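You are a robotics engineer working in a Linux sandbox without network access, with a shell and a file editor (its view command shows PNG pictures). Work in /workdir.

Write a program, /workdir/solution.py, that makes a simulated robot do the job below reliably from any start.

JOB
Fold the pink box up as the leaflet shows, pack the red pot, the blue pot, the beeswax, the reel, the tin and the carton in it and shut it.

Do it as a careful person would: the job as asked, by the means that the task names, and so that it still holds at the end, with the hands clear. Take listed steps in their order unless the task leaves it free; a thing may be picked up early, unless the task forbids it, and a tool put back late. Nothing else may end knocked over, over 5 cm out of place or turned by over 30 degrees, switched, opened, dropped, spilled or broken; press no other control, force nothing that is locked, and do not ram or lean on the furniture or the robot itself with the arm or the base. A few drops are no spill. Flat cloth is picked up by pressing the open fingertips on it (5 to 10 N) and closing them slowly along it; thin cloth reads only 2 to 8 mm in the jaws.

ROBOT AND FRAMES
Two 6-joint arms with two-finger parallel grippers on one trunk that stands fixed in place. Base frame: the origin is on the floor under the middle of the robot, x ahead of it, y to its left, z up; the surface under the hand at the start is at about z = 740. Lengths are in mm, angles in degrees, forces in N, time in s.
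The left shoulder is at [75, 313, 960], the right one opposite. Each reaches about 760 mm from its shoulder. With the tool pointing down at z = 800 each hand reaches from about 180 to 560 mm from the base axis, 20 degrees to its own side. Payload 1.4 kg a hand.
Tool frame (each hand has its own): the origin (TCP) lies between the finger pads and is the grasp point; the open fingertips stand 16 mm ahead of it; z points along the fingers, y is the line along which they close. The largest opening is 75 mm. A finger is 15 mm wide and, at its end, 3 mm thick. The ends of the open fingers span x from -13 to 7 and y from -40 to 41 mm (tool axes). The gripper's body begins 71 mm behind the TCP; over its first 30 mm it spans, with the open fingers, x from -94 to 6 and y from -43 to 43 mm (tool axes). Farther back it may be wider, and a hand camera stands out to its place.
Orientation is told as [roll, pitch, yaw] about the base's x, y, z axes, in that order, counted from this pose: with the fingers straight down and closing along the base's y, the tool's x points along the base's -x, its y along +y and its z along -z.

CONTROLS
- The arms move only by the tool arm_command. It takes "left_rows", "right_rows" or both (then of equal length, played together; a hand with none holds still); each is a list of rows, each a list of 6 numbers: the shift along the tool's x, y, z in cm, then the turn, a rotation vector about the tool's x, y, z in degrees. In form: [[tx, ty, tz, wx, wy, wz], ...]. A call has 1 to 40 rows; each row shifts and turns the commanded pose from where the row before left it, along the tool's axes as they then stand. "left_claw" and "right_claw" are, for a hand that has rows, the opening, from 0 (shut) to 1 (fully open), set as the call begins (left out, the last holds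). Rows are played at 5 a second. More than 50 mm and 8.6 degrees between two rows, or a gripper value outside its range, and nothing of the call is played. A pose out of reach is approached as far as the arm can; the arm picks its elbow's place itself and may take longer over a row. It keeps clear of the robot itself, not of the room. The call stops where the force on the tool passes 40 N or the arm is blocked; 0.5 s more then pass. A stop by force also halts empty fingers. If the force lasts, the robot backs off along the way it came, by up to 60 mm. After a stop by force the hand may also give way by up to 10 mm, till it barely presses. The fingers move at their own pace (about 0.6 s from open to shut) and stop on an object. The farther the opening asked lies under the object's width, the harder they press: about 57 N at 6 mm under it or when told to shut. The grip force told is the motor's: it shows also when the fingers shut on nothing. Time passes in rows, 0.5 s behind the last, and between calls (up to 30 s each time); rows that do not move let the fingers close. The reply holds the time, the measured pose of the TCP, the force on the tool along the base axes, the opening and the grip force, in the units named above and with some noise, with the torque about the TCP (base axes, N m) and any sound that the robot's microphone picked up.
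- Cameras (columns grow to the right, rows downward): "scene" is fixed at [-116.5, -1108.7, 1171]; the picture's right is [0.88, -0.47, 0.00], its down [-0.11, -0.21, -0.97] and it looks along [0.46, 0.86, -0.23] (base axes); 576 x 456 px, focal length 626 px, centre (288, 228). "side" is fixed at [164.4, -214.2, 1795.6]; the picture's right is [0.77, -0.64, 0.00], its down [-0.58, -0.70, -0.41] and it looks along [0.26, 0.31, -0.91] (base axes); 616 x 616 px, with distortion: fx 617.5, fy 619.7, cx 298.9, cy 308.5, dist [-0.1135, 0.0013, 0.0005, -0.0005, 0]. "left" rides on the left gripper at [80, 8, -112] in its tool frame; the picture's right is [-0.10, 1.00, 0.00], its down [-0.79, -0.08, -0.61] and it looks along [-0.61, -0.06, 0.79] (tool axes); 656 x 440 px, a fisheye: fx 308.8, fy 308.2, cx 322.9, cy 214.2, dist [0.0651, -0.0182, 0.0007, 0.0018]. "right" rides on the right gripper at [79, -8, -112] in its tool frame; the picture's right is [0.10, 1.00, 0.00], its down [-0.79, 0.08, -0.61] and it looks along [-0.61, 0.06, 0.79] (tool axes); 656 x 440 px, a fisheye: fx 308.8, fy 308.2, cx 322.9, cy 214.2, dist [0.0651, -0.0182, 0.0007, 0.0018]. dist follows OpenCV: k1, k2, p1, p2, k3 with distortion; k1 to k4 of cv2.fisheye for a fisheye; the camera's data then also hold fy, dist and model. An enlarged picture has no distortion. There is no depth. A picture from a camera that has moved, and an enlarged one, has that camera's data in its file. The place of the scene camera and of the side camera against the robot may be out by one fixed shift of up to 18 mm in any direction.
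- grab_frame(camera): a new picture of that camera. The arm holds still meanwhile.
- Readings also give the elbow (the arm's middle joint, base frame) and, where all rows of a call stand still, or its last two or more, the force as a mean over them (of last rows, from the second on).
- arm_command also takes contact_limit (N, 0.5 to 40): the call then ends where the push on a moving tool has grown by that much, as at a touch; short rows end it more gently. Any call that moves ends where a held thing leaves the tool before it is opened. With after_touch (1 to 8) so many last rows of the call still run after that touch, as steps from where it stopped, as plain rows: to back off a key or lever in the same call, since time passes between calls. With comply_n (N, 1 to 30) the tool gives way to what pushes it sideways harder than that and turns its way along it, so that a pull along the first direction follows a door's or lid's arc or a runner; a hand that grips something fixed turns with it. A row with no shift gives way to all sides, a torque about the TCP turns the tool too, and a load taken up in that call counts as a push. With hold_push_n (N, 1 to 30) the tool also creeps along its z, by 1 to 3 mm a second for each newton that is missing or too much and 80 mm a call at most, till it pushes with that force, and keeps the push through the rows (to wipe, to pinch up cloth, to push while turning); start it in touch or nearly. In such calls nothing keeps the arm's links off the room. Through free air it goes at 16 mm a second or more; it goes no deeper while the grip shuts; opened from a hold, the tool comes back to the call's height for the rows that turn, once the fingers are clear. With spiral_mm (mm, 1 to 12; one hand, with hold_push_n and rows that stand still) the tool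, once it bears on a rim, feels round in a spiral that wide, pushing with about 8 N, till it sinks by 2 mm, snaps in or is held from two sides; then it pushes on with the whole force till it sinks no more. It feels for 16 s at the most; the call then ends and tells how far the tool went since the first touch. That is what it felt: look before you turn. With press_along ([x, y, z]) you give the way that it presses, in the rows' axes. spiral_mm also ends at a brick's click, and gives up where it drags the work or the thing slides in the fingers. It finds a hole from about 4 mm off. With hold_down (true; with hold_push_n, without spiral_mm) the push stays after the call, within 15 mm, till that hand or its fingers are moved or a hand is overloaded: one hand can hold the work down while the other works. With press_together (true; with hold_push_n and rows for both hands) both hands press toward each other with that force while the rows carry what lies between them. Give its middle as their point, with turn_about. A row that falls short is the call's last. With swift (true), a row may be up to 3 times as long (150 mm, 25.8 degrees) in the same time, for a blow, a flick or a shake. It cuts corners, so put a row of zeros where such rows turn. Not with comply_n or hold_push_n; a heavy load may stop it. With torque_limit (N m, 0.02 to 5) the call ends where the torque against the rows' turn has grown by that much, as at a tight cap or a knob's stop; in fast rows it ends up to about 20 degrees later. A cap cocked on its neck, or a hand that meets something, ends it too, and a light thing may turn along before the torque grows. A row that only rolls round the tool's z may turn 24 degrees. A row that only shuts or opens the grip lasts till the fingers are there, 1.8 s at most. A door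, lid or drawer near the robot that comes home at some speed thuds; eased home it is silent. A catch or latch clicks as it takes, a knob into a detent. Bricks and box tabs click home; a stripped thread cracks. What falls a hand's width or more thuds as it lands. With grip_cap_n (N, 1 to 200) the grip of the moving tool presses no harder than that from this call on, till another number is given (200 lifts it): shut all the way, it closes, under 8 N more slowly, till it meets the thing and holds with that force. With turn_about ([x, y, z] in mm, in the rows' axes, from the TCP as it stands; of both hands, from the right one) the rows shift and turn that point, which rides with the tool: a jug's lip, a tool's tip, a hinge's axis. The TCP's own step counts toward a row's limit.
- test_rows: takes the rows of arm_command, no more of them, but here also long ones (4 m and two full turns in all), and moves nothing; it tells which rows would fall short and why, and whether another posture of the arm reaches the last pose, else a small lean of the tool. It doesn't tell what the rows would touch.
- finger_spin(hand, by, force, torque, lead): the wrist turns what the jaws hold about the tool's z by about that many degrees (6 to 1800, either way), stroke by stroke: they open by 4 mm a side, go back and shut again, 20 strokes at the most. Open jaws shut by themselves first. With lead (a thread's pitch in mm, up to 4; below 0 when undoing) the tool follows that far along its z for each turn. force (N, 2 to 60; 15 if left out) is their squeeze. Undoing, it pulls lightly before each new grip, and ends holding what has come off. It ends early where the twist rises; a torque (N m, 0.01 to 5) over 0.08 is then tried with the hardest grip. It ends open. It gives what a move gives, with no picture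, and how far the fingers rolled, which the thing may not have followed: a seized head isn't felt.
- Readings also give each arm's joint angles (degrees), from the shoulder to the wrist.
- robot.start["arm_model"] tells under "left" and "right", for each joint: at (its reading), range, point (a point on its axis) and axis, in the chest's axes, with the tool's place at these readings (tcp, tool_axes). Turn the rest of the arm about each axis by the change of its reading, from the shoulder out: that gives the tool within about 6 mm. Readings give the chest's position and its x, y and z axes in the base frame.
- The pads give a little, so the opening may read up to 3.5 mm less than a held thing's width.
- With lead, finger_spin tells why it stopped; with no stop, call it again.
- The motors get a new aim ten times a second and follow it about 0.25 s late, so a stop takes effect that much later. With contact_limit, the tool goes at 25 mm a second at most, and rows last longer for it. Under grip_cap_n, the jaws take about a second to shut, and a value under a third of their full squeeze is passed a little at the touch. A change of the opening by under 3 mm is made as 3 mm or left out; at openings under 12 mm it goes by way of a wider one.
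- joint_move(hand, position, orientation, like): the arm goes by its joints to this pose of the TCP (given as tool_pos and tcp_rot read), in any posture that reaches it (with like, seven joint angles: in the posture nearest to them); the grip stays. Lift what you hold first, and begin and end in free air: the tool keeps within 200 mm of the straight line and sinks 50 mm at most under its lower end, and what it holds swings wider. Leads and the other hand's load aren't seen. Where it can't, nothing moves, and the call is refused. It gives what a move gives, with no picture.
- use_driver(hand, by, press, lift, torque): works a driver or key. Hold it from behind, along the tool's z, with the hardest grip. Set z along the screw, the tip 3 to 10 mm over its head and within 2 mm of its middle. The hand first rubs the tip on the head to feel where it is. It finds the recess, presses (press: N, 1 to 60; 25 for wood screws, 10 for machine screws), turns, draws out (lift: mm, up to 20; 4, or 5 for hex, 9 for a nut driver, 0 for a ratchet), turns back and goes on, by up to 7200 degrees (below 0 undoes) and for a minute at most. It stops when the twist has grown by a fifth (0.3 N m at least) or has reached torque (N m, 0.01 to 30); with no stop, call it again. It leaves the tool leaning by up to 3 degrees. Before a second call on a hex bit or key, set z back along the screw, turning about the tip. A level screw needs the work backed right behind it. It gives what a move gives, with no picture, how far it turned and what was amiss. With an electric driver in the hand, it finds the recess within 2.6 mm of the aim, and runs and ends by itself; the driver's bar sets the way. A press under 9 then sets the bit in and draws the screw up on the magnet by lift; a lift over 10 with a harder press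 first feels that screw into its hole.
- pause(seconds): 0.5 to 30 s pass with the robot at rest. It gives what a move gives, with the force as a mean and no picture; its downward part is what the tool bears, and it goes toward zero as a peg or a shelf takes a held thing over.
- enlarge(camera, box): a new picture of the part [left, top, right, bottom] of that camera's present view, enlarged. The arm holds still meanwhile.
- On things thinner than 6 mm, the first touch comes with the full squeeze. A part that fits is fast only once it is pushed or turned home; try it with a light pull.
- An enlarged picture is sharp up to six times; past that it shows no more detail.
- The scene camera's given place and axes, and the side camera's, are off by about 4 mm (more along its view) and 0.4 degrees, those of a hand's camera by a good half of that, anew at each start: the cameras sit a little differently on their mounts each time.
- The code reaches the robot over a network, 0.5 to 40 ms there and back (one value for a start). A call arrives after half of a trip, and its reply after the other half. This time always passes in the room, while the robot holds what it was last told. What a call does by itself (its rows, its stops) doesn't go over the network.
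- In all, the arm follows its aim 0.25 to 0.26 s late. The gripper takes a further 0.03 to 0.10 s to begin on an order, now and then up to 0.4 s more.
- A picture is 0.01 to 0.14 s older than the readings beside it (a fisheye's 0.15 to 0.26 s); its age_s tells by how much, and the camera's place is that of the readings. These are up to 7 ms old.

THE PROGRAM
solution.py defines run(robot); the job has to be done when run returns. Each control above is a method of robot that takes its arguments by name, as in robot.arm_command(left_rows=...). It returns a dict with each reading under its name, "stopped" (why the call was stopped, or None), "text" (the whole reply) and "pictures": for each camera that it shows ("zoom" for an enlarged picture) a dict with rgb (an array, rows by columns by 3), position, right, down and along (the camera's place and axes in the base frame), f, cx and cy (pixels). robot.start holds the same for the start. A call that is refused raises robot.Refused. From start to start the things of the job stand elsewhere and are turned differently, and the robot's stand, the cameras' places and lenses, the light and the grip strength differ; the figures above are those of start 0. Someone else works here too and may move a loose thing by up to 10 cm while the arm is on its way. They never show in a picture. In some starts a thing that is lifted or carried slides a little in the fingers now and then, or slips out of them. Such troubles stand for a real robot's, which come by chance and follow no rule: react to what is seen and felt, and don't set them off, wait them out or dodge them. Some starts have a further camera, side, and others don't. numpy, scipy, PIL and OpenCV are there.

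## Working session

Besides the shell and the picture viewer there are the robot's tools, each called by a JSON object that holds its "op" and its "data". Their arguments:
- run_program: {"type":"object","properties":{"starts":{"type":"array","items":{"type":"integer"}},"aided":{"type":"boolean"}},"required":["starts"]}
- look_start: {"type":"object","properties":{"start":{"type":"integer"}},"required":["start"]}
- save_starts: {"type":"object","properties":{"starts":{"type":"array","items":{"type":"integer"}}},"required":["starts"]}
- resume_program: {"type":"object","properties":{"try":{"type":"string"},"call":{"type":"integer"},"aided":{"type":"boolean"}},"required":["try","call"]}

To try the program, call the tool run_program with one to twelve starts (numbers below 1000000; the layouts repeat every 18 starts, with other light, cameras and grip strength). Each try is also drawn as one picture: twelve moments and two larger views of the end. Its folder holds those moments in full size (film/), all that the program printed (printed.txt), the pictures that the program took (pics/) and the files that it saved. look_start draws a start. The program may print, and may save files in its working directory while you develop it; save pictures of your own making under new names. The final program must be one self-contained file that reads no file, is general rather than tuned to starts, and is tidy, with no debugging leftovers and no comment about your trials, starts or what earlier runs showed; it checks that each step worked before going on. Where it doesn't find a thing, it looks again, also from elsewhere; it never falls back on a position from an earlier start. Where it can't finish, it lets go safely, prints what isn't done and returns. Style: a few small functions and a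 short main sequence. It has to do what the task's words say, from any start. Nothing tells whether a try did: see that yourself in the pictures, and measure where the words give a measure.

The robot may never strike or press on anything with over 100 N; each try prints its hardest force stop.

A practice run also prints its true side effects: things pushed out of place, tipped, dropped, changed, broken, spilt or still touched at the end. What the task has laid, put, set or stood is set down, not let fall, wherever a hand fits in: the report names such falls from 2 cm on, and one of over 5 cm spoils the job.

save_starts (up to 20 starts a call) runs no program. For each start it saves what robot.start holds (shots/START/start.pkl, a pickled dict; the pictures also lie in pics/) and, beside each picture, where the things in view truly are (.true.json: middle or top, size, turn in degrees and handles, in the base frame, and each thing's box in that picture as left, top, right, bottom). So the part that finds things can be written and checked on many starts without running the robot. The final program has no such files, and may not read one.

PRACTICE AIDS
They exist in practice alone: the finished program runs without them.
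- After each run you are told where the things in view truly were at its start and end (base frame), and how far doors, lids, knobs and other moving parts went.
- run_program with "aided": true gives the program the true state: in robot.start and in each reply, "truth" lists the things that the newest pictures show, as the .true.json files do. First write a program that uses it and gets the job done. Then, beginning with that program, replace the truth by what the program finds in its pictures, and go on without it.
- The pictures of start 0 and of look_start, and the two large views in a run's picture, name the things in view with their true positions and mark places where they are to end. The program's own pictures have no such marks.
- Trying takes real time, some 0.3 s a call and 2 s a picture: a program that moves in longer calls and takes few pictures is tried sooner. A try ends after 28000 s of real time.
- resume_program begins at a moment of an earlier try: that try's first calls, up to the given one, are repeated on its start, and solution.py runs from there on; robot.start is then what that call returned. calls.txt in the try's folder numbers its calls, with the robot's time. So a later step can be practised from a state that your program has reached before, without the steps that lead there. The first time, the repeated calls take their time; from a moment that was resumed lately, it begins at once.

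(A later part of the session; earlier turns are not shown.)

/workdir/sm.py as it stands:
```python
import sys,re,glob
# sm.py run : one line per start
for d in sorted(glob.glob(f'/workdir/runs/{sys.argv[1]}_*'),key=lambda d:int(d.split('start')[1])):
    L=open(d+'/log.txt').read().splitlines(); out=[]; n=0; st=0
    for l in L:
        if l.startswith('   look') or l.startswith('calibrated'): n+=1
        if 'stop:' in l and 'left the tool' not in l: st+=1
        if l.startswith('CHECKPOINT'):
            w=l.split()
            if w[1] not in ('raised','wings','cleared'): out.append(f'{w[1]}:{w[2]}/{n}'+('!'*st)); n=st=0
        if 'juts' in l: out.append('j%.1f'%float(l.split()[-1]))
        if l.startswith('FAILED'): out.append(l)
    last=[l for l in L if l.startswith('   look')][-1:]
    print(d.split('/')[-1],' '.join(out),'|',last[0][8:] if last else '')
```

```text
truly, at the start (base frame, mm): pink box middle [288.0, -92.0, 741.0], turned 17.0 degrees; red pot middle [436.0, 96.0, 751.0], turned 14.0 degrees; pink box inside top [287.0, -91.0, 743.0], turned 17.0 degrees; blue pot middle [499.0, -81.0, 751.0], turned -133.0 degrees; beeswax middle [481.0, -156.0, 749.0], turned 38.0 degrees; reel middle [466.0, 20.0, 750.0], turned -159.0 degrees; tin middle [560.0, 40.0, 749.0], turned 65.0 degrees; carton middle [500.0, -267.0, 750.0], turned 54.0 degrees; pink box front wall middle [318.0, -194.0, 741.0], turned to -0.0 degrees (shut 90.0, open 0.0); pink box wall top middle [326.0, -220.0, 741.0], turned to -0.0 degrees (shut 90.0, open 0.0); pink box lid middle [229.0, 105.0, 741.0], turned to 0.0 degrees (shut 90.0, open 0.0); pink box left front ear middle [222.0, -224.0, 741.0], turned to -0.0 degrees (shut 90.0, open 0.0); pink box right lid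 wing middle [315.0, 134.0, 741.0], turned to 0.0 degrees (shut 90.0, open 0.0); pink box inner wall middle [334.0, -246.0, 741.0], turned to 0.0 degrees (shut 90.0, open 0.0); pink box back wall middle [258.0, 9.0, 741.0], turned to -0.0 degrees (shut 90.0, open 0.0); pink box left side middle [191.0, -121.0, 741.0], turned to -0.0 degrees (shut 90.0, open 0.0)
truly, at the end (base frame, mm): pink box middle [401.0, -33.0, 741.0], turned 0.0 degrees; red pot middle [436.0, 14.0, 754.0], turned 63.0 degrees; pink box inside top [401.0, -31.0, 743.0], turned 0.0 degrees; blue pot middle [373.0, 14.0, 754.0], turned -68.0 degrees; reel middle [428.0, -28.0, 753.0], turned -171.0 degrees; tin middle [441.0, -68.0, 752.0], turned 105.0 degrees; pink box lid middle [401.0, -26.0, 786.0], turned to 94.8 degrees (shut 90.0, open 0.0); pink box left lid wing middle [331.0, -29.0, 768.0], turned to 93.5 degrees (shut 90.0, open 0.0); pink box left side middle [325.0, -33.0, 766.0], turned to 89.7 degrees (shut 90.0, open 0.0); pink box wall top middle [402.0, -112.0, 790.0], turned to 86.3 degrees (shut 90.0, open 0.0); purple t-shirt middle [347.0, 519.0, 765.0], its own corners (two of the hem, then the upper outer ends) [[280.0, 517.0, 742.0], [346.0, 494.0, 767.0], [324.0, 599.0, 741.0], [326.0, 441.0, 741.0]], the middle of its top edge [417.0, 591.0, 741.0], 20% lying open; pink box left back ear middle [351.0, 45.0, 766.0], turned to 89.8 degrees (shut 90.0, open 0.0); pink box left front ear middle [354.0, -112.0, 766.0], turned to 89.6 degrees (shut 90.0, open 0.0); pink box back wall middle [401.0, 50.0, 766.0], turned to 87.6 degrees (shut 90.0, open 0.0); pink box inner wall middle [402.0, -108.0, 766.0], turned to 92.8 degrees (shut 90.0, open 0.0); pink box lid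 flap middle [402.0, -103.0, 764.0], turned to 84.9 degrees (shut 90.0, open 0.0)
truly, parts that move: pink box front wall turns from 90 (shut) to 0 (open) degrees: -0 at the start, -0.2 to 90.7 on the way, 89.4 at the end; pink box wall top turns from 90 (shut) to 0 (open) degrees: -0 at the start, -0.5 to 97.6 on the way, 86.3 at the end; pink box lid turns from 90 (shut) to 0 (open) degrees: 0 at the start, -0.7 to 94.8 on the way, 94.8 at the end; pink box left front ear turns from 90 (shut) to 0 (open) degrees: -0 at the start, -75.5 to 172.1 on the way, 89.6 at the end; pink box right lid wing turns from 90 (shut) to 0 (open) degrees: 0 at the start, 0 to 172 on the way, 97.5 at the end; pink box inner wall turns from 90 (shut) to 0 (open) degrees: 0 at the start, 0 to 111.3 on the way, 92.8 at the end; pink box back wall turns from 90 (shut) to 0 (open) degrees: -0 at the start, -0.6 to 90.6 on the way, 87.6 at the end; pink box left side turns from 90 (shut) to 0 (open) degrees: -0 at the start, -0 to 160.6 on the way, 89.7 at the end

start 159: the program ran to its end; ended at 1121 s after 640 calls; force stops 0; side effects: none; picture: runs/136_start159/film.png
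truly, at the start (base frame, mm): pink box middle [404.0, 57.0, 741.0], turned 10.0 degrees; red pot middle [595.0, -12.0, 751.0], turned 144.0 degrees; pink box inside top [404.0, 58.0, 743.0], turned 10.0 degrees; blue pot middle [632.0, 244.0, 751.0], turned -16.0 degrees; beeswax middle [653.0, -191.0, 749.0], turned 149.0 degrees; reel middle [719.0, 375.0, 750.0], turned -98.0 degrees; tin middle [609.0, -107.0, 749.0], turned 29.0 degrees; carton middle [610.0, 83.0, 750.0], turned 93.0 degrees; pink box left front ear middle [325.0, -67.0, 741.0], turned to -0.0 degrees (shut 90.0, open 0.0); pink box wall top middle [428.0, -74.0, 741.0], turned to -0.0 degrees (shut 90.0, open 0.0); pink box inner wall middle [433.0, -101.0, 741.0], turned to 0.0 degrees (shut 90.0, open 0.0); pink box front wall middle [423.0, -47.0, 741.0], turned to -0.0 degrees (shut 90.0, open 0.0); pink box left side middle [305.0, 38.0, 741.0], turned to -0.0 degrees (shut 90.0, open 0.0); pink box left lid wing middle [278.0, 246.0, 741.0], turned to 0.0 degrees (shut 90.0, open 0.0); pink box lid middle [367.0, 259.0, 741.0], turned to 0.0 degrees (shut 90.0, open 0.0); pink box back wall middle [385.0, 161.0, 741.0], turned to -0.0 degrees (shut 90.0, open 0.0)
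truly, at the end (base frame, mm): pink box middle [403.0, -31.0, 741.0], turned 1.0 degrees; red pot middle [392.0, -170.0, 751.0], turned 138.0 degrees; pink box inside top [403.0, -29.0, 743.0], turned 1.0 degrees; blue pot middle [319.0, -192.0, 751.0], turned -73.0 degrees; beeswax middle [454.0, -206.0, 749.0], turned 156.0 degrees; reel middle [515.0, -157.0, 750.0], turned -151.0 degrees; tin middle [609.0, -107.0, 749.0], turned 29.0 degrees; carton middle [234.0, -164.0, 750.0], turned -43.0 degrees; pink box left front ear middle [357.0, -110.0, 765.0], turned to 89.6 degrees (shut 90.0, open 0.0); pink box left side middle [327.0, -32.0, 766.0], turned to 90.2 degrees (shut 90.0, open 0.0); pink box wall top middle [404.0, -109.0, 790.0], turned to 88.7 degrees (shut 90.0, open 0.0); pink box front wall middle [405.0, -112.0, 766.0], turned to 89.4 degrees (shut 90.0, open 0.0); pink box inner wall middle [404.0, -105.0, 766.0], turned to 90.4 degrees (shut 90.0, open 0.0); pink box lid flap middle [398.0, 272.0, 742.0], turned to 0.2 degrees (shut 90.0, open 0.0); pink box right front ear middle [452.0, -108.0, 766.0], turned to 89.6 degrees (shut 90.0, open 0.0); pink box left back ear middle [352.0, 46.0, 765.0], turned to 91.2 degrees (shut 90.0, open 0.0)
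truly, parts that move: pink box left front ear turns from 90 (shut) to 0 (open) degrees: -0 at the start, -75.7 to 172.1 on the way, 89.6 at the end; pink box wall top turns from 90 (shut) to 0 (open) degrees: -0 at the start, -1 to 98.2 on the way, 88.7 at the end; pink box inner wall turns from 90 (shut) to 0 (open) degrees: 0 at the start, 0 to 110.1 on the way, 90.4 at the end; pink box front wall turns from 90 (shut) to 0 (open) degrees: -0 at the start, -0.3 to 90.9 on the way, 89.4 at the end; pink box left side turns from 90 (shut) to 0 (open) degrees: -0 at the start, -0 to 160.6 on the way, 90.2 at the end; pink box left lid wing turns from 90 (shut) to 0 (open) degrees: 0 at the start, 0 to 0.7 on the way, 0.4 at the end; pink box lid turns from 90 (shut) to 0 (open) degrees: 0 at the start, -0.3 to 0.2 on the way, -0 at the end; pink box back wall turns from 90 (shut) to 0 (open) degrees: -0 at the start, -0.8 to 0.8 on the way, 0 at the end

start 160: the program ran to its end; ended at 1380 s after 717 calls; force stops 1, the hardest at 43 N; side effects: none; picture: runs/136_start160/film.png
truly, at the start (base frame, mm): pink box middle [462.0, -127.0, 741.0], turned -166.0 degrees; red pot middle [476.0, 275.0, 751.0], turned -64.0 degrees; pink box inside top [462.0, -129.0, 743.0], turned -166.0 degrees; blue pot middle [627.0, -89.0, 751.0], turned -79.0 degrees; beeswax middle [689.0, -218.0, 749.0], turned 65.0 degrees; reel middle [616.0, 245.0, 750.0], turned 15.0 degrees; tin middle [667.0, 145.0, 749.0], turned -60.0 degrees; carton middle [596.0, 100.0, 750.0], turned 91.0 degrees; pink box right side middle [364.0, -152.0, 741.0], turned to 0.0 degrees (shut 90.0, open 0.0); pink box right front ear middle [338.0, -48.0, 741.0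], turned to -0.0 degrees (shut 90.0, open 0.0); pink box front wall middle [436.0, -25.0, 741.0], turned to -0.0 degrees (shut 90.0, open 0.0); pink box right back ear middle [390.0, -254.0, 741.0], turned to 0.0 degrees (shut 90.0, open 0.0); pink box wall top middle [429.0, 2.0, 741.0], turned to 0.0 degrees (shut 90.0, open 0.0); pink box inner wall middle [423.0, 28.0, 741.0], turned to 0.0 degrees (shut 90.0, open 0.0); pink box back wall middle [488.0, -230.0, 741.0], turned to -0.0 degrees (shut 90.0, open 0.0); pink box left side middle [560.0, -103.0, 741.0], turned to -0.0 degrees (shut 90.0, open 0.0)
truly, at the end (base frame, mm): pink box middle [399.0, 29.0, 741.0], turned 178.0 degrees; red pot middle [366.0, -25.0, 754.0], turned -151.0 degrees; pink box inside top [399.0, 28.0, 743.0], turned 178.0 degrees; blue pot middle [430.0, -22.0, 754.0], turned -115.0 degrees; beeswax middle [432.0, 14.0, 752.0], turned 81.0 degrees; reel middle [377.0, 20.0, 753.0], turned -70.0 degrees; tin middle [365.0, 62.0, 752.0], turned -137.0 degrees; carton middle [425.0, 59.0, 753.0], turned -4.0 degrees; pink box lid middle [399.0, 22.0, 786.0], turned to 94.7 degrees (shut 90.0, open 0.0); pink box right lid wing middle [328.0, 27.0, 768.0], turned to 93.3 degrees (shut 90.0, open 0.0); pink box wall top middle [401.0, 108.0, 790.0], turned to 84.3 degrees (shut 90.0, open 0.0); pink box right side middle [322.0, 31.0, 766.0], turned to 89.6 degrees (shut 90.0, open 0.0); pink box right front ear middle [354.0, 109.0, 766.0], turned to 89.6 degrees (shut 90.0, open 0.0); pink box inner wall middle [401.0, 104.0, 766.0], turned to 94.8 degrees (shut 90.0, open 0.0); pink box lid flap middle [401.0, 100.0, 763.0], turned to 85.0 degrees (shut 90.0, open 0.0); pink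 box back wall middle [397.0, -53.0, 766.0], turned to 87.7 degrees (shut 90.0, open 0.0)
truly, parts that move: pink box right side turns from 90 (shut) to 0 (open) degrees: 0 at the start, 0 to 155.7 on the way, 89.6 at the end; pink box right front ear turns from 90 (shut) to 0 (open) degrees: -0 at the start, -57.1 to 172.1 on the way, 89.6 at the end; pink box front wall turns from 90 (shut) to 0 (open) degrees: -0 at the start, -0.3 to 91.2 on the way, 89.4 at the end; pink box right back ear turns from 90 (shut) to 0 (open) degrees: 0 at the start, -57.1 to 172.1 on the way, 89.4 at the end; pink box wall top turns from 90 (shut) to 0 (open) degrees: 0 at the start, -0.5 to 98.7 on the way, 84.3 at the end; pink box inner wall turns from 90 (shut) to 0 (open) degrees: 0 at the start, 0 to 111.2 on the way, 94.8 at the end; pink box back wall turns from 90 (shut) to 0 (open) degrees: -0 at the start, -0.6 to 90.6 on the way, 87.7 at the end; pink box left side turns from 90 (shut) to 0 (open) degrees: -0 at the start, -0 to 148.5 on the way, 91.3 at the end
```

```bash
cd /workdir; python3 sm.py 136; sed -n '/CHECKPOINT tray/,$p' runs/136_start159/log.txt | cut -c1-220; grep -h '^seated' runs/136*/log.txt | cut -c1-160
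```

```text
136_start145 found:47/1 laid:91/1 sides:197/8 fears:244/4 bears:290/4 tray:351/4 gathered:410/4 open:435/4 flap:551/9 edges:567/2 packed:657/6 j-0.2 done:717/1 | 88 t=1398 wrong=0.107 (384,-41,-3) (383,-38,741,-3,0) lid=92.3/95
136_start146 found:47/1 laid:81/1 sides:155/6 fears:202/4 bears:248/4 tray:322/5 gathered:401/6 open:426/4 flap:541/9 edges:557/2 packed:685/9 j-0.0 done:742/1 | 99 t=1448 wrong=0.086 (392,-28,2) (390,-34,741,1,0) lid=93.2/95
136_start151 found:47/1 laid:103/1 sides:191/7 fears:238/4 bears:284/4 tray:342/4 gathered:412/5 open:437/4 flap:565/10 edges:581/2 packed:671/6 j-0.3 done:728/1 | 91 t=1424 wrong=0.104 (389,-38,-3) (402,-38,741,-2,0) lid=91.8/95
136_start152 found:47/1 laid:160/2! sides:248/7 fears:295/4 bears:341/4 tray:402/4 gathered:433/2 open:458/4 flap:574/9 edges:590/2 packed:680/6 j-0.2 done:738/1 | 95 t=1396 wrong=0.099 (396,-38,-1) (389,-39,741,-1,0) lid=90.7/95
136_start153 found:47/1 laid:107/1 sides:192/7 fears:239/4 bears:285/4 tray:424/5! gathered:455/2 open:480/4 flap:596/9 edges:612/2 packed:717/7 j0.2 done:777/1 | 87 t=1490 wrong=0.118 (381,-37,-1) (394,-35,741,0,0) lid=92.0/95
136_start154 found:47/1 laid:94/1 sides:200/8 fears:247/4 bears:293/4 tray:351/4 gathered:397/3 open:422/4 flap:538/9 edges:554/2 packed:664/8 j0.2 done:722/1 | 90 t=1412 wrong=0.091 (398,-40,0) (401,-42,741,1,0) lid=93.4/95
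136_start155 found:47/1 laid:195/2 sides:280/7 fears:327/4 bears:373/4 tray:435/4! gathered:464/2 open:489/4 flap:604/9 edges:620/2 packed:710/6 j0.0 done:770/1 | 100 t=1465 wrong=0.096 (384,-37,-2) (389,-38,741,-2,0) lid=93.4/95
136_start156 found:47/1 laid:146/1 sides:220/6 fears:267/4 bears:313/4 tray:388/5 gathered:403/1 open:428/4 flap:543/9 edges:559/2 packed:649/6 j0.1 done:707/1 | 85 t=1363 wrong=0.101 (380,-41,-2) (381,-48,741,-2,0) lid=92.7/95
136_start157 found:47/1 laid:85/1 sides:173/7 fears:220/4 bears:266/4 tray:327/4 gathered:460/10 open:485/4 flap:599/9 edges:615/2 packed:711/7 j-0.2 done:771/1 | 103 t=1531 wrong=0.094 (408,-39,3) (397,-43,741,3,0) lid=93.9/95
136_start158 found:47/1 laid:139/1 sides:213/6 fears:261/4 bears:307/4 tray:369/4 gathered:384/1 open:409/4 flap:536/10 edges:552/2 packed:658/7 j-0.4 done:719/1 | 88 t=1371 wrong=0.097 (403,-29,0) (401,-33,741,0,0) lid=93.1/95
136_start159 found:47/1 laid:82/1 sides:188/8 fears:235/4 bears:281/4 tray:351/5! FAILED the box does not look as it should FAILED the box does not look as it should FAILED the box does not look as it should | failed 103 0.105
136_start160 found:47/1 laid:98/1 sides:197/8 fears:244/4 bears:290/4 tray:355/4! gathered:408/4 open:433/4 flap:552/9!! edges:568/2 packed:658/6 j0.1 done:717/1 | 88 t=1380 wrong=0.137 (387,29,179) (399,29,741,178,0) lid=93.6/95
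CHECKPOINT tray 351 t=699
   red pot 0.96 [587.  -13.5] 0 was [585. -20.] (array([586.5, -13.5, 751. ]), 144.0, 0)
took red pot right -152 32 r (202,26,6) d(1,0,1) e(-1,0,-3) F(4,2,-1) o36.4 g24 | [395, -34, 741, -1] side+=89.2
down True r (-2,-136,4) d(-3,-1,-2) e(-4,5,4) F(1,-0,-3) o36.4 g24 | [395, -34, 741, -1] 
   look 53 t=727 wrong=0.024 (387,-35,-0) (395,-34,741,-1,0) 
   blue pot 0.85 [623.5 239.5] 0 was [620. 245.] (array([621.4, 242.7, 751. ]), -16.0, 0)
took blue pot left 174 25 l (240,275,4) d(2,-0,-1) e(-1,-3,2) F(4,-1,-1) o36.4 g24 | [395, -34, 741, -1] 
down True l (-75,-164,7) d(-4,-1,2) e(-4,4,2) F(1,-3,-2) o36.4 g24 | [395, -34, 741, -1] 
   look 55 t=766 wrong=0.024 (387,-35,-0) (395,-34,741,-1,0) 
   beeswax 0.86 [ 644.  -195.5] 0 was [ 637.5 -197.5] (array([ 645.9, -192.1,  749. ]), 149.0, 0)
took beeswax right -170 32 r (262,-157,5) d(1,1,0) e(0,0,-3) F(4,1,-1) o34.3 g24 | [395, -34, 741, -1] 
down True r (60,-172,4) d(-2,1,-2) e(-1,7,-2) F(-0,0,-2) o34.3 g24 | [395, -34, 741, -1] 
   look 57 t=794 wrong=0.024 (387,-35,-0) (395,-34,741,-1,0) 
   reel 0.87 [712.5 371. ] 0 was [707.5 375. ] (array([707.3, 374.5, 750. ]), -98.0, 0)
took reel left -173 39 l (328,409,6) d(1,1,0) e(-1,-2,2) F(2,0,-1) o44.7 g24 | [395, -34, 741, -1] 
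down True l (120,-127,7) d(-2,-1,1) e(-5,7,3) F(1,-0,-2) o44.7 g24 | [395, -34, 741, -1] 
   look 59 t=832 wrong=0.025 (387,-35,-0) (395,-34,741,-1,0) 
   carton 0.63 [599.  80.] 96 was [600.  75.] (array([600.7,  81.6, 750. ]), 93.0, 0)
   look 61 t=860 wrong=0.023 (387,-35,-0) (395,-34,741,-1,0) 
   carton 0.64 [608.5  77.5] 96 was [599.  80.] (array([600.7,  81.6, 750. ]), 93.0, 0)
   look 63 t=888 wrong=0.023 (387,-35,-0) (395,-34,741,-1,0) 
   carton 0.62 [603.  78.] 96 was [608.5  77.5] (array([600.7,  81.6, 750. ]), 93.0, 0)
took carton left 186 32 l (219,114,6) d(1,-1,0) e(-4,-0,-2) F(4,-2,-1) o48.6 g24 | [395, -34, 741, -1] 
down True l (-125,-102,7) d(-2,2,1) e(2,3,-1) F(1,-1,-2) o48.6 g24 | [395, -34, 741, -1] 
   look 65 t=934 wrong=0.025 (387,-35,-0) (395,-34,741,-1,0) 
   carton 0.62 [ 258.3  -136.48] 144 was [ 263.8  -133.98] (array([ 265.4, -133.2,  750. ]), -35.0, 0)
   stop:  [('right hand out of reach, approached as far as the arm can', "row 13 (row 13: the arm would meet the robot's body; short by 3.0 mm and 5.0 degrees)")]
   stop:  [('right hand out of reach, approached as far as the arm can', "row 12 (row 12: the arm would meet the robot's body; short by 14.0 mm and 1.0 degrees)")]
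drawn r (-103,-83,17) d(0,0,0) e(0,0,0) F(-1,-1,-4) o0.0 g39 | [395, -34, 741, -1] 
   stop:  [('right hand out of reach, approached as far as the arm can', "row 16 (row 16: the arm would meet the robot's body; short by 5.0 mm and 6.0 degrees)")]
   stop:  [('right hand out of reach, approached as far as the arm can', "row 2 (row 2: the arm would meet the robot's body; short by 4.0 mm and 4.0 degrees)")]
   carton -0.00 [202.6  -24.66] 0 was [ 236.6  -154.16] (array([ 226.7, -168.5,  750. ]), -43.0, 0)
   stop:  [('right hand out of reach, approached as far as the arm can', "row 1 (row 1: the arm would meet the robot's body; short by 2.0 mm and 4.0 degrees)")]
   stop:  [('right hand out of reach, approached as far as the arm can', "row 1 (row 1: the arm would meet the robot's body; short by 3.0 mm and 5.0 degrees)")]
   carton -0.00 [219.1  -24.66] 0 was [ 236.6  -154.16] (array([ 226.7, -168.5,  750. ]), -43.0, 0)
   stop:  [('right hand out of reach, approached as far as the arm can', "row 1 (row 1: the arm would meet the robot's body; short by 31.0 mm and 4.0 degrees)")]
   stop:  [('right hand out of reach, approached as far as the arm can', "row 1 (row 1: the arm would meet the robot's body; short by 29.0 mm and 4.0 degrees)")]
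   carton -0.00 [220.6  -24.66] 0 was [ 236.6  -154.16] (array([ 226.7, -168.5,  750. ]), -43.0, 0)
   stop:  [('right hand out of reach, approached as far as the arm can', "row 1 (row 1: the arm would meet the robot's body; short by 26.0 mm and 5.0 degrees)")]
   anchor left 259.7 20.4 False
   stop:  [('right hand out of reach, approached as far as the arm can', "row 1 (row 1: the arm would meet the robot's body; short by 23.0 mm and 7.0 degrees)")]
   anchor left 73.0 19.8 False
   stop:  [('right hand out of reach, approached as far as the arm can', "row 1 (row 1: the arm would meet the robot's body; short by 29.0 mm and 6.0 degrees)")]
   anchor left 117.2 28.0 False
   stop:  [('right hand out of reach, approached as far as the arm can', "row 1 (row 1: the arm would meet the robot's body; short by 30.0 mm and 5.0 degrees)")]
   anchor left 165.8 28.5 False
   carton 0.56 [ 227.5 -165. ] 138 was [ 236.6  -154.16] (array([ 226.7, -168.5,  750. ]), -43.0, 0)
   carton 0.47 [ 230. -165.] 126 was [ 236.6  -154.16] (array([ 226.7, -168.5,  750. ]), -43.0, 0)
   stop:  [('right hand out of reach, approached as far as the arm can', "row 1 (row 1: the arm would meet the robot's body; short by 18.0 mm and 5.0 degrees)")]
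   stop:  [('right hand out of reach, approached as far as the arm can', "row 1 (row 1: the arm would meet the robot's body; short by 19.0 mm and 6.0 degrees)")]
   look failed 78 0.1
   stop:  [('right hand out of reach, approached as far as the arm can', "row 1 (row 1: the arm would meet the robot's body; short by 24.0 mm and 6.0 degrees)")]
   stop:  [('right hand out of reach, approached as far as the arm can', "row 1 (row 1: the arm would meet the robot's body; short by 26.0 mm and 6.0 degrees)")]
   look failed 79 0.1
FAILED the box does not look as it should
   stop:  [('right hand out of reach, approached as far as the arm can', "row 1 (row 1: the arm would meet the robot's body; short by 16.0 mm and 1.0 degrees)")]
   stop:  [('right hand out of reach, approached as far as the arm can', "row 1 (row 1: the arm would meet the robot's body; short by 23.0 mm and 6.0 degrees)")]
   stop:  [('right hand out of reach, approached as far as the arm can', "row 1 (row 1: the arm would meet the robot's body; short by 23.0 mm and 6.0 degrees)")]
   stop:  [('right hand out of reach, approached as far as the arm can', "row 1 (row 1: the arm would meet the robot's body; short by 7.0 mm and 4.0 degrees)")]
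   stop:  [('right hand out of reach, approached as far as the arm can', "row 1 (row 1: the arm would meet the robot's body; short by 8.0 mm and 3.0 degrees)")]
   carton -0.00 [259.5 -35.5] 0 was [ 227.5 -165. ] (array([ 226.7, -168.5,  750. ]), -43.0, 0)
   stop:  [('right hand out of reach, approached as far as the arm can', "row 1 (row 1: the arm would meet the robot's body; short by 2.0 mm and 7.0 degrees)")]
   stop:  [('right hand out of reach, approached as far as the arm can', "row 1 (row 1: the arm would meet the robot's body; short by 2.0 mm and 7.0 degrees)")]
   carton -0.00 [259.5 -35.5] 0 was [ 227.5 -165. ] (array([ 226.7, -168.5,  750. ]), -43.0, 0)
   stop:  [('right hand out of reach, approached as far as the arm can', "row 1 (row 1: the arm would meet the robot's body; short by 27.0 mm and 6.0 degrees)")]
   anchor left 259.2 20.5 False
   stop:  [('right hand out of reach, approached as far as the arm can', "row 1 (row 1: the arm would meet the robot's body; short by 23.0 mm and 7.0 degrees)")]
   anchor left 72.7 19.6 False
   stop:  [('right hand out of reach, approached as far as the arm can', "row 1 (row 1: the arm would meet the robot's body; short by 29.0 mm and 7.0 degrees)")]
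   anchor left 118.0 28.3 False
   stop:  [('right hand out of reach, approached as far as the arm can', "row 1 (row 1: the arm would meet the robot's body; short by 35.0 mm and 5.0 degrees)")]
   anchor left 161.5 28.0 False
   carton 0.56 [ 227.5 -165. ] 138 was [ 227.5 -165. ] (array([ 226.7, -168.5,  750. ]), -43.0, 0)
   carton 0.52 [ 227.5 -165. ] 132 was [ 227.5 -165. ] (array([ 226.7, -168.5,  750. ]), -43.0, 0)
   stop:  [('right hand out of reach, approached as far as the arm can', "row 1 (row 1: the arm would meet the robot's body; short by 20.0 mm and 6.0 degrees)")]
   stop:  [('right hand out of reach, approached as far as the arm can', "row 1 (row 1: the arm would meet the robot's body; short by 21.0 mm and 6.0 degrees)")]
   look failed 90 0.099
   stop:  [('right hand out of reach, approached as far as the arm can', "row 1 (row 1: the arm would meet the robot's body; short by 24.0 mm and 6.0 degrees)")]
   stop:  [('right hand out of reach, approached as far as the arm can', "row 1 (row 1: the arm would meet the robot's body; short by 24.0 mm and 6.0 degrees)")]
   look failed 91 0.099
FAILED the box does not look as it should
   stop:  [('right hand out of reach, approached as far as the arm can', "row 1 (row 1: the arm would meet the robot's body; short by 19.0 mm and 1.0 degrees)")]
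   stop:  [('right hand out of reach, approached as far as the arm can', "row 1 (row 1: the arm would meet the robot's body; short by 23.0 mm and 6.0 degrees)")]
   stop:  [('right hand out of reach, approached as far as the arm can', "row 1 (row 1: the arm would meet the robot's body; short by 24.0 mm and 6.0 degrees)")]
   stop:  [('right hand out of reach, approached as far as the arm can', "row 1 (row 1: the arm would meet the robot's body; short by 8.0 mm and 3.0 degrees)")]
   stop:  [('right hand out of reach, approached as far as the arm can', "row 1 (row 1: the arm would meet the robot's body; short by 15.0 mm and 5.0 degrees)")]
   carton -0.00 [262.5 -35.5] 0 was [ 227.5 -165. ] (array([ 226.7, -168.5,  750. ]), -43.0, 0)
   stop:  [('right hand out of reach, approached as far as the arm can', "row 1 (row 1: the arm would meet the robot's body; short by 1.0 mm and 6.0 degrees)")]
   stop:  [('right hand out of reach, approached as far as the arm can', "row 1 (row 1: the arm would meet the robot's body; short by 1.0 mm and 6.0 degrees)")]
   carton -0.00 [262.5 -35.5] 0 was [ 227.5 -165. ] (array([ 226.7, -168.5,  750. ]), -43.0, 0)
   stop:  [('right hand out of reach, approached as far as the arm can', "row 1 (row 1: the arm would meet the robot's body; short by 27.0 mm and 6.0 degrees)")]
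   anchor left 257.0 20.5 False
   stop:  [('right hand out of reach, approached as far as the arm can', "row 1 (row 1: the arm would meet the robot's body; short by 20.0 mm and 6.0 degrees)")]
   anchor left 73.7 20.2 False
   stop:  [('right hand out of reach, approached as far as the arm can', "row 1 (row 1: the arm would meet the robot's body; short by 28.0 mm and 7.0 degrees)")]
   anchor left 118.5 28.2 False
   stop:  [('right hand out of reach, approached as far as the arm can', "row 1 (row 1: the arm would meet the robot's body; short by 35.0 mm and 6.0 degrees)")]
   anchor left 163.9 28.2 False
   carton 0.56 [ 227.5 -165. ] 138 was [ 227.5 -165. ] (array([ 226.7, -168.5,  750. ]), -43.0, 0)
   carton 0.50 [ 230. -165.] 120 was [ 227.5 -165. ] (array([ 226.7, -168.5,  750. ]), -43.0, 0)
   stop:  [('right hand out of reach, approached as far as the arm can', "row 1 (row 1: the arm would meet the robot's body; short by 20.0 mm and 6.0 degrees)")]
   stop:  [('right hand out of reach, approached as far as the arm can', "row 1 (row 1: the arm would meet the robot's body; short by 20.0 mm and 6.0 degrees)")]
   look failed 102 0.104
   stop:  [('right hand out of reach, approached as far as the arm can', "row 1 (row 1: the arm would meet the robot's body; short by 25.0 mm and 6.0 degrees)")]
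   stop:  [('right hand out of reach, approached as far as the arm can', "row 1 (row 1: the arm would meet the robot's body; short by 24.0 mm and 6.0 degrees)")]
   look failed 103 0.105
FAILED the box does not look as it should
   stop:  [('right hand out of reach, approached as far as the arm can', "row 1 (row 1: the arm would meet the robot's body; short by 19.0 mm and 1.0 degrees)")]
   stop:  [('right hand out of reach, approached as far as the arm can', "row 1 (row 1: the arm would meet the robot's body; short by 24.0 mm and 7.0 degrees)")]
   stop:  [('right hand out of reach, approached as far as the arm can', "row 1 (row 1: the arm would meet the robot's body; short by 24.0 mm and 7.0 degrees)")]
seated r (-3,-74,48) d(-3,0,0) e(-2,4,2) F(1,1,-29) o60.3 g0 | [374, -37, 741, -4] inner=89.9 top=89.2
seated r (-4,-74,48) d(-4,-0,-0) e(-4,6,0) F(-0,1,-29) o60.1 g0 | [379, -38, 741, 0] inner=89.7 top=89.5
seated r (-3,-75,46) d(-3,-1,-2) e(-4,4,2) F(-0,1,-27) o60.5 g0 | [389, -36, 741, -2] inner=89.4 top=89.7
seated r (-3,-75,48) d(-3,-1,0) e(-3,4,-0) F(0,1,-28) o60.3 g0 | [380, -35, 741, 0] inner=89.7 top=89.4
seated r (-4,-74,46) d(-4,0,-2) e(-4,4,2) F(-1,-1,-27) o60.1 g0 | [386, -34, 741, -1] inner=91.9 top=88.7
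seated r (-6,-75,45) d(-6,-1,-3) e(-2,8,1) F(1,1,-28) o60.3 g0 | [394, -43, 741, 2] inner=90.0 top=89.1
seated r (-6,-71,49) d(0,0,0) e(0,0,0) F(-0,1,-20) o60.1 g0 | [381, -37, 741, -2] inner=89.8 top=89.3
seated r (-4,-75,47) d(-4,-1,-1) e(-3,6,-1) F(-1,0,-28) o60.2 g0 | [375, -49, 741, -3] inner=89.7 top=89.4
seated r (-5,-74,47) d(-5,0,-1) e(-5,8,4) F(2,1,-28) o60.1 g0 | [388, -45, 741, 4] inner=89.5 top=89.6
seated r (-4,-74,48) d(-4,-0,0) e(-1,6,-1) F(0,2,-29) o60.1 g0 | [390, -39, 741, 1] inner=89.9 top=89.2
seated r (-3,-74,50) d(0,0,0) e(0,0,0) F(0,2,-19) o60.3 g0 | [396, -34, 741, -1] inner=90.0 top=89.1
seated l (3,-73,49) d(0,0,0) e(0,0,0) F(-0,1,-18) o60.0 g0 | [392, 34, 741, 179] inner=92.0 top=87.1
```

```bash
cd /workdir; cat dev/h_pack.py; cat dev/c4_goods.py
```

```text
# Moving the things

LEANS = (25, 32, 39, 46)  # of a hand that takes a thing; more lean reaches further
CARRY, SLIDE = 74.0, 12.0  # the height of a carried thing, and how far short of its place in the box it comes down
# Points on the robot's own mounting plate, and on the blank's outline.
PLATE = np.array(list(product((100.0, 130, 160, 190), range(-420, 421, 20), (845, 865, 885))))
OUTLINE = np.array([(*(a + t * (np.array(b) - a)), CARD / 2, i) for i, (_, _, _, outline, _) in enumerate(PANELS.values())
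                    for a, b in zip(np.array(outline), outline[1:] + outline[:1]) for t in np.linspace(0, 1, 2 + int(np.linalg.norm(b - a) / 8))])


def outline(bot, box=None):
    return apply(bot.box if box is None else box, place(stack(bot.angles), OUTLINE[:, :3], OUTLINE[:, 3].astype(int)))


def distance(P, Q):
    return np.linalg.norm(np.atleast_2d(P)[:, None, :2] - Q[:, :2], axis=2).min(1)


def in_box(bot, spots):
    """The u and v of spots on the table."""
    return apply(inv(bot.box), np.c_[np.atleast_2d(spots), np.zeros(len(np.atleast_2d(spots)))])[:, :2].T


def boxed(bot, good):
    return np.abs(in_box(bot, good.spot)).max() < 72


def obstacles(bot, good):
    points = np.vstack([PLATE, outline(bot)] + [g.hull() for g in bot.goods if g is not good])
    return points[points[:, 2] > TABLE + 8]


def clearance(points, T, opening):
    """How far the points stay from the hand's fingers, body and camera."""
    x, y, z = apply(inv(T), points).T
    d = np.minimum(TIP - z, 100)
    hand = np.max([-d, x - 6.5, 0.76 * (-x - 5.5 - 0.85 * d), np.abs(y) - opening / 2 - np.maximum(3 + 0.13 * d, 0.4 * d - 4), -z - 200], 0)
    return min(hand.min(), np.sqrt((x - 86)**2 + (y / 1.3)**2 + (z + 120)**2).min() - 21)


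class Clasp:
    """A way to hold a thing: by which hand, where its camera points and how far the hand leans that way."""

    def __init__(self, good, h, toward, lean):
        self.h, self.toward, self.lean = h, toward, lean
        self.width = 2 * good.half[int(abs(cos(toward - good.yaw)) > 0.7)]

    def at(self, spot, lift=0.0, back=0.0, toward=None):
        side = heading(self.toward if toward is None else toward)
        up = turned(UP, side, self.lean)
        tip = np.array([*spot, TABLE + lift + 10]) + up * (back - (7.5 - 5.5 * sin(self.lean)) / cos(self.lean))
        return tool_at(tip, np.cross(UP, side), up, side)

    def fits(self, bot, points, spot, toward, room):
        """Whether the hand gets to the spot and away from it, clear of the points."""
        poses = [self.at(spot, lift, back, toward) for lift, back in ((0, 0), (CARRY, 0), (0, 45), (CARRY, 35))]
        return (np.linalg.norm(spot - bot.arms[self.h].points[0][:2]) < 535 + 200 * sin(self.lean)
                and all(clearance(points, T, self.width + room) > 3 for T in poses) and all(reaches(bot, self.h, T, 3.5) for T in poses))


def homeward(bot, h, spot):
    return bearing(bot.arms[h].points[0][:2] - spot)


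def clasps(bot, good, hands, leans=LEANS, room=20):
    """The ways to take the thing where it lies, the best first."""
    points = obstacles(bot, good)
    for lean in leans:
        for h in sorted(hands, key=lambda h: h != bot.front):
            home = homeward(bot, h, good.spot)
            for toward in sorted(home + np.arange(-75, 76, 15) if good.round else good.yaw + np.arange(0, 360, 90), key=lambda t: -cos(t - home - good.veer)):
                clasp = Clasp(good, h, toward, lean)
                if clasp.fits(bot, points, good.spot, toward, room):
                    yield clasp
                    if good.round:
                        break


def berth(bot, good):
    """The free place in the box that is nearest to the thing's own."""
    places = good.place + np.mgrid[-70:71:2, -100:101:2].reshape(2, -1).T
    spots = apply(bot.box, np.c_[places, np.zeros(len(places))])[:, :2]
    cost = np.linalg.norm(places - good.place, axis=1) + 20 * np.maximum(np.abs(places - [0, 7]) + good.half - [62, 65], 0).sum(1)
    for g in bot.goods:
        if g is not good and boxed(bot, g):
            cost += 10 * np.maximum(good.half[1] + 5 - g.beyond(spots - SLIDE * bot.box[:2, 1] - g.spot, g.yaw), 0)
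    return spots[cost.argmin()]


def into_box(bot, good, room=20):
    """The clasp, spot and heading that take the thing straight to its place in the box, or None."""
    if in_box(bot, good.spot)[1, 0] < 35 or boxed(bot, good):
        for clasp in clasps(bot, good, [bot.front], LEANS[:1], room):
            if clasp.width == 2 * good.half[0]:
                return clasp, berth(bot, good), bearing(-bot.box[:, 1])


def layings(bot, good, barred):
    """Clasps, free spots and headings by which the thing can be moved, the spots near the front of the box first."""
    points, (u, v) = obstacles(bot, good), in_box(bot, bot.spots)
    free = (bot.room > 36) & ~barred & (distance(bot.spots, np.array([g.spot for g in bot.goods if g is not good])) > 72)
    free &= (distance(bot.spots, points) > 44) & ((np.abs(u) > 80) | (np.abs(v - 120) > 210))
    order = [i for i in np.argsort(np.linalg.norm(bot.spots - apply(bot.home, [0, -135, 0])[:2], axis=1)) if free[i]]
    for clasp in clasps(bot, good, bot.hands):
        for spot in bot.spots[order]:
            for toward in homeward(bot, clasp.h, spot) + np.array([0, 30, -30, 60, -60]):
                if clasp.fits(bot, points, spot, toward, 12):
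                    yield clasp, spot, toward


def onto_table(bot, good, barred, handy=False):
    """A way to lay the thing elsewhere, or None; if it is to lie handy, to where it can be packed from."""
    plans, was = [], (good.spot, good.yaw)
    for clasp, spot, toward in islice(layings(bot, good, barred), 400):
        good.spot, good.yaw = spot, good.yaw + toward - clasp.toward
        fine = not handy or into_box(bot, good, 28)
        good.spot, good.yaw = was
        if fine:
            return clasp, spot, toward
        plans += [(clasp, spot, toward)] * bool(np.linalg.norm(spot - good.spot) > 30)
    return plans[0] if plans else None


def survey(bot, wanted):
    """Look over the table from several places till the wanted things are found, the colourless tin last."""
    views, wanted = [], sorted(wanted, key=lambda g: g.colour is None)
    for shift in (0, 90, -90):
        for stance in SURVEYS:
            stand(bot, stance, shift, left_claw=1, right_claw=1)
            views += [(bot.picture(h), arm.eye()) for h, arm in bot.arms.items()]
            keep(bot, 'survey', 'left', views[-2][0]), keep(bot, 'survey', 'right', views[-1][0])
        while wanted and spot_good(bot, wanted[0], views, (470, 0), 520, 2.5):
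            wanted.pop(0)
        if not wanted:
            return views
    raise Failed(f'the {wanted[0].name} is not to be seen')


def sight_good(bot, good, clasp):
    """Look at the thing from over it; True if it lies where it was thought to."""
    h, arm, spot, yaw = clasp.h, bot.arms[clasp.h], good.spot, good.yaw
    park(bot, other(h))
    for lean, lift, back in ((clasp.lean, 90, 35), (6, 75, 35), (clasp.lean, 55, 35), (clasp.lean, 40, 110)):
        T = Clasp(good, h, clasp.toward, lean).at(spot, lift, back)
        if reaches(bot, h, T, 3.5):
            reach(bot, h, T, 75, hold=1)
            views = [(bot.picture(h), arm.eye())]
            keep(bot, 'item', h, views[0][0], name=good.name)
            if spot_good(bot, good, views, spot, 130, 1.5, CARD * boxed(bot, good)):
                return np.linalg.norm(good.spot - spot) < 12 and (good.round or abs(sin(good.yaw - yaw)) < 0.2)
    survey(bot, [good])
    return False


def ferry(bot, h, T):
    """Waypoints to a pose as the joints lead there, but never lower than both ends."""
    arm = bot.arms[h]
    way = [arm.true(q) for q in np.linspace(arm.aim, arm.posture(arm.eased(T)), 9)]
    level = min(apply(way[i], TIP * UP)[2] for i in (0, -1))
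    return [pose(max(0, level - apply(P, TIP * UP)[2]) * UP) @ P for P in way[1:]]


def carry(bot, good, clasp, goal, toward, floor):
    """Set the thing down at goal, or back where it lay if that is blocked; True if it stayed in the fingers."""
    h, arm, origin = clasp.h, bot.arms[clasp.h], (good.spot, clasp.toward, CARD * boxed(bot, good))
    holding = lambda: abs(arm.opening + 1 - clasp.width) < 6 or abs(arm.opening + 1 - good.height) < 3
    at = lambda z, back=0: clasp.at(spot, level + z, back, way)
    spot, way, level = origin
    move(bot, h, at(10, 45), clasp.width + 20, step=25)
    if move(bot, h, [at(0, 25), at(0)], step=12, hold=1) and gap(arm.now, at(0))[0] < 8:
        move(bot, h, at(0), 0, hold=5, grip_cap_n=25)
        bot.carrier = h
    report(bot, f'took {good.name} {h} {clasp.toward:.0f} {clasp.lean}', bot.box, [h])
    via = [clasp.at(apply(bot.box, [0, -10, 0])[:2], CARRY, 0, toward)] * bool(floor)
    for place in ((goal, toward, floor), origin):
        up = at(CARRY - level)
        spot, way, level = place
        short = pose(-SLIDE * bot.box[:3, 1] * bool(level))
        for leg, step in (([up], 20), (via, 25), ([short @ at(CARRY - level)], 25), ([short @ at(12), short @ at(3), at(0)], 8)):
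            if holding() and leg:
                move(bot, h, ferry(bot, h, leg[0]) if step > 20 else leg, step=step, hold=1)
                good.spot = apply(arm.now @ inv(clasp.at((0, 0), level)), TABLE * UP)[:2]
        if not holding() or gap(arm.now, at(0))[0] < 15:
            break
    done, bot.carrier = holding(), None
    report(bot, f'down {done}', bot.box, [h])
    move(bot, h, arm.goal, max(arm.opening, clasp.width) + 9, hold=2, grip_cap_n=200)
    move(bot, h, [at(CARRY, back) for back in (0, 35)] if done else pose([0, 0, max(0, TABLE + 90 - arm.goal[2, 3])]) @ arm.goal, step=20)
    good.yaw += way - clasp.toward
    return done


def draw_in(bot, good):
    """Hook a finger over a thing that can't be taken where it lies, and draw it toward the nearer arm."""
    far, h = min((np.linalg.norm(good.spot - bot.arms[h].points[0][:2]), h) for h in bot.hands)
    clasp, home = Clasp(good, h, homeward(bot, h, good.spot), LEANS[-1]), heading(homeward(bot, h, good.spot))
    up, side = turned(UP, home, np.interp(far, (520, 680), (25, 62))), np.cross(home, UP) * bot.arms[h].side

    def at(s, z, f=0):
        return tool_at(np.array([*good.spot, TABLE + good.height + z]) + (s - good.half[0]) * home, np.cross(up, side), up, side), f * (0.5 * home * (s > 0) - UP)

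    if sight_good(bot, good, clasp):
        move(bot, h, at(40, 45), 0, step=20)
        move(bot, h, [at(-8, 14), at(-8, 0), at(-8, -3, 3), at(2, -3, 3), at(24, -3, 3), at(24, 6), at(55, 45)], step=10)
        report(bot, 'drawn', bot.box, [h])
        good.spot = good.spot + 28 * home[:2]
        sight_good(bot, good, clasp)


def shift(bot, good, plan, floor=0.0):
    """Carry out a plan, unless a close look shows that the thing lies elsewhere."""
    if plan is None:
        return draw_in(bot, good)
    clasp, goal, toward = plan
    yaw = good.yaw
    if sight_good(bot, good, clasp):
        clasp.toward += 0 if good.round else (good.yaw - yaw + 90) % 180 - 90
        if clasp.fits(bot, obstacles(bot, good), good.spot, clasp.toward, 14) and not carry(bot, good, clasp, goal, toward, floor):
            good.veer = -50 if good.veer > 0 else 50
            sight_good(bot, good, clasp)


def in_the_way(bot, spots, reach):
    """Whether things at these spots would meet the blank as it is slid home, or the hands as they fold it there."""
    u, v = apply(inv(bot.home), np.c_[spots, np.zeros(len(spots))]).T[:2]
    hit = np.any([(np.abs(u) < w + reach) & (v > a - reach) & (v < b + reach) for w, a, b in ((150, -150, 150), (135, 0, 290), (100, -300, 385))], 0)
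    gaps = [distance(spots, outline(bot, blend(bot.box, bot.home, t))) for t in np.linspace(0, 1, 13)]
    return hit | (np.min(gaps, 0) < np.minimum(reach + 15, gaps[0] - 3))


def clear_table(bot):
    """Lay the things that are in the way of the folding elsewhere."""
    barred = in_the_way(bot, bot.spots, 30) | (distance(bot.spots, outline(bot)) < 45)
    for _ in range(16):
        stray = [g for g in bot.goods if in_the_way(bot, g.spot[None], g.half[0])[0]]
        if not stray:
            return
        plans = ((g, onto_table(bot, g, barred)) for g in stray)
        shift(bot, *next((p for p in plans if p[1]), (stray[0], None)))
    raise Failed('the table is not clear for folding')


def gather(bot):
    """Lay the things where the hand at the box's front gets at them once the lid stands."""
    u, v = in_box(bot, bot.spots)
    bot.room[(u * near(bot)[0] < 70) & (np.abs(u) < 125) & (np.abs(v + 15) < 165)] = 99
    for _ in range(20):
        far = [g for g in bot.goods if not into_box(bot, g)]
        if not far:
            return
        plans = ((g, onto_table(bot, g, v > 30, True)) for g in far)
        shift(bot, *next((p for p in plans if p[1]), (far[0], None)))
        park(bot, bot.back)
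        look(bot, bot.front, -20, [])
    raise Failed('the things are not within reach of the box')


def pack(bot, good):
    """Put the thing in the box, and look whether it stands there in its place."""
    for attempt in range(8):
        plan = into_box(bot, good)
        if plan:
            shift(bot, good, plan, CARD)
        elif not boxed(bot, good):
            shift(bot, good, onto_table(bot, good, in_box(bot, bot.spots)[1] > 20, True))
        view = look(bot, bot.front, -20, ['back lid'])
        if boxed(bot, good) and not spot_good(bot, good, [view], good.spot, 60, 1.5, CARD):
            sight_good(bot, good, Clasp(good, bot.front, bearing(-bot.box[:, 1]), LEANS[0]))
        neat = np.linalg.norm(good.spot - berth(bot, good)) < 8 and (good.round or abs(sin(good.yaw - bearing(bot.box[:, 0]))) < 0.25)
        if boxed(bot, good) and (neat or attempt > 2 or not into_box(bot, good)):
            return
    raise Failed(f'the {good.name} is not in the box')


# The things to pack, and how they are found in a picture

class Good:
    """A thing to pack: half its length and width, its height, its colour, its place in the box and where it lies."""

    def __init__(self, name, half, height, colour, place):
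        self.name, self.half, self.height, self.colour, self.place = name, np.array(half, float), height, colour, place
        self.round, self.spot, self.yaw, self.veer = half[0] == half[1], None, 0.0, 0

    def beyond(self, d, yaw):
        """How far the offsets d from its middle lie outside its footprint."""
        if self.round:
            return np.linalg.norm(d, axis=-1) - self.half[0]
        return (np.abs(d @ rotv([0, 0, yaw])[:2, :2]) - self.half).max(-1)

    def hull(self, margin=0.0):
        """Points round its top and its foot."""
        rim = np.array([heading(a)[:2] for a in range(0, 360, 20)])
        rim *= self.half + margin if self.round else 1 / np.abs(rim / (self.half + margin)).max(1)[:, None]
        return np.array([(*p, TABLE + z) for p in self.spot + rim @ rotv([0, 0, self.yaw])[:2, :2].T for z in (9 - margin, self.height + margin)])


def goods():
    return [Good('red pot', (19, 19), 22, (0.84, -0.41, -0.43), (32, 52)),
            Good('blue pot', (19, 19), 22, (-0.36, -0.11, 0.47), (-30, 52)),
            Good('beeswax', (18.7, 18.7), 18, (0.38, 0.1, -0.48), (-32, 11)),
            Good('reel', (23, 23), 20, (0.03, -0.25, 0.22), (24, 9)),
            Good('tin', (17.5, 17.5), 19, None, (37, -32)),
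            Good('carton', (25, 17), 21, (-0.11, 0.32, -0.21), (-24, -28))]


def chroma(rgb):
    mean = rgb.mean(-1, keepdims=True)
    return (rgb - mean) / (mean + 12)


def tint(rgb, colour):
    """How much of this colour each pixel has, from 0 to 1."""
    c, k = chroma(rgb), np.array(colour, np.float32)
    along = c @ k / (k @ k)
    across = np.linalg.norm(c - along[..., None] * k, axis=-1) / np.linalg.norm(k)
    return np.clip(2.2 * (along - across) - 0.6, 0, 1)


def mean_over(image, weights):
    return cv2.filter2D(image, -1, (weights / np.abs(weights).sum()).astype(np.float32), borderType=cv2.BORDER_CONSTANT)


def rim_score(rgb, d, cell, radii):
    """How well the picture's edges run along circles of these radii."""
    r = np.linalg.norm(d, axis=2)
    slope = np.gradient(cv2.GaussianBlur(np.log(rgb.mean(2) + 10), (0, 0), 1.2 / cell), cell)
    slope, out = slope[0] + 1j * slope[1], (d[..., 0] + 1j * d[..., 1]) / (r + 1e-9)
    line, rims = slope**2 / (np.abs(slope)**2 + 0.006**2), np.any([np.abs(r - radius) < 1.3 for radius in radii], 0)
    return mean_over(line.real, rims * (out**2).real) + mean_over(line.imag, rims * (out**2).imag)


def tin_score(top, foot, d, cell):
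    """The tin has no colour, a pale label and round edges."""
    r, light = np.linalg.norm(d, axis=2), np.log(top.mean(2) + 10)
    other = np.max([tint(top, goods()[3].colour), pink(top), np.linalg.norm(chroma(top), axis=2) > 0.45, top.max(2) < 62], 0).astype(np.float32)
    dull = np.clip(mean_over(light, np.abs(r - 21) < 7) - mean_over(light, np.abs(r - 8.5) < 3), -0.06, 0.3)
    return 0.6 * rim_score(top, d, cell, (12.7, 17.5)) + 0.2 * rim_score(foot, d, cell, [17.5]) - 2 * dull - 4 * mean_over(other, r < 18)


def slant(C, X):
    """How much further the camera is from these points than above them."""
    return np.linalg.norm(X - C[:3, 3], axis=-1) / (C[2, 3] - X[..., 2])


def likeness(good, pic, C, centre, half, cell, floor):
    """Places round centre, how much the picture looks like the thing standing at each, and its turn there."""
    n = int(39 / cell)
    (X, top), (_, foot) = (overhead(pic, C, centre, half + n * cell, cell, floor + z) for z in (good.height, 2))
    d = cell * (np.indices((2 * n + 1, 2 * n + 1)).transpose(1, 2, 0) - n)
    r, yaws = np.linalg.norm(d, axis=2), np.arange(0, 180, 180 if good.round else 6)
    if good.name == 'tin':
        scores = [tin_score(top, foot, d, cell)]
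    elif good.name == 'reel':
        scores = [mean_over(tint(top, good.colour), r < 12) - 1.6 * mean_over(tint(top, good.colour), np.abs(r - 18) < 4)]
    else:
        face = tint(top, good.colour)
        solid = np.minimum(face, tint(foot, good.colour))
        face, label = (face, 0.4 * mean_over(face, r < 11)) if good.round else ((face + solid) / 2, 0.2)
        scores = [mean_over(face, np.abs(out + 2.7) < 2.3) - mean_over(solid, np.abs(out - 3.5) < 2.5) - label for out in (good.beyond(d, a) for a in yaws)]
    sure = (slant(C, X) < 2.2) & (np.hypot(X[..., 0], np.abs(X[..., 1]) - 300) < 815)
    return [a[n:-n, n:-n] for a in (X, np.max(scores, 0) * sure, yaws[np.argmax(scores, 0)])]


def spot_good(bot, good, views, centre, half, cell, floor=0.0):
    """Note where the views show the thing, trusting the steeper ones more; False if they don't.

    A search of a small patch asks for less, so that it finds a thing that is partly hidden or lies on its edge.
    """
    finds, least = [], 0.6 if good.colour is None else 0.38 if half > 200 else 0.22
    for pic, C in views:
        X, score, yaw = likeness(good, pic, C, centre, half, cell, TABLE + floor)
        for g in bot.goods:
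            if g is not good and g.spot is not None and good.name == 'tin':
                score[np.linalg.norm(X[..., :2] - g.spot, axis=2) < 22] = 0
        i = np.unravel_index(score.argmax(), score.shape)
        print(f'   {good.name} {score[i]:.2f}', X[i][:2], yaw[i], 'was', good.spot, true_spot(bot, good)) if len(views) == 1 or score[i] > 0.38 else 0
        if score[i] > least:
            finds.append((score[i] - 0.25 * slant(C, X[i]), X[i][:2], float(yaw[i])))
    if finds:
        _, good.spot, good.yaw = max(finds, key=lambda find: find[0])
    return bool(finds)


def bare_table(bot, pic, C, cell=4):
    """Places on the table, and how much room round each is free of all but the things to pack."""
    X, rgb = overhead(pic, C, (450, 0), 460, cell)
    slope = np.hypot(*np.gradient(cv2.GaussianBlur(np.log(rgb.mean(2) + 10), (0, 0), 0.8), cell))
    bare = (slope < 0.008) & (rgb.mean(2) > 70) & (np.linalg.norm(chroma(rgb), axis=2) < 0.3)
    for g in bot.goods:
        if g.spot is not None:
            bare |= np.linalg.norm(X[..., :2] - g.spot - 0.04 * (g.spot - C[:2, 3]), axis=2) < g.half[0] + 20
    return X[::3, ::3, :2].reshape(-1, 2), cell * cv2.distanceTransform(bare.astype(np.uint8), cv2.DIST_L2, 5)[::3, ::3].ravel()
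```

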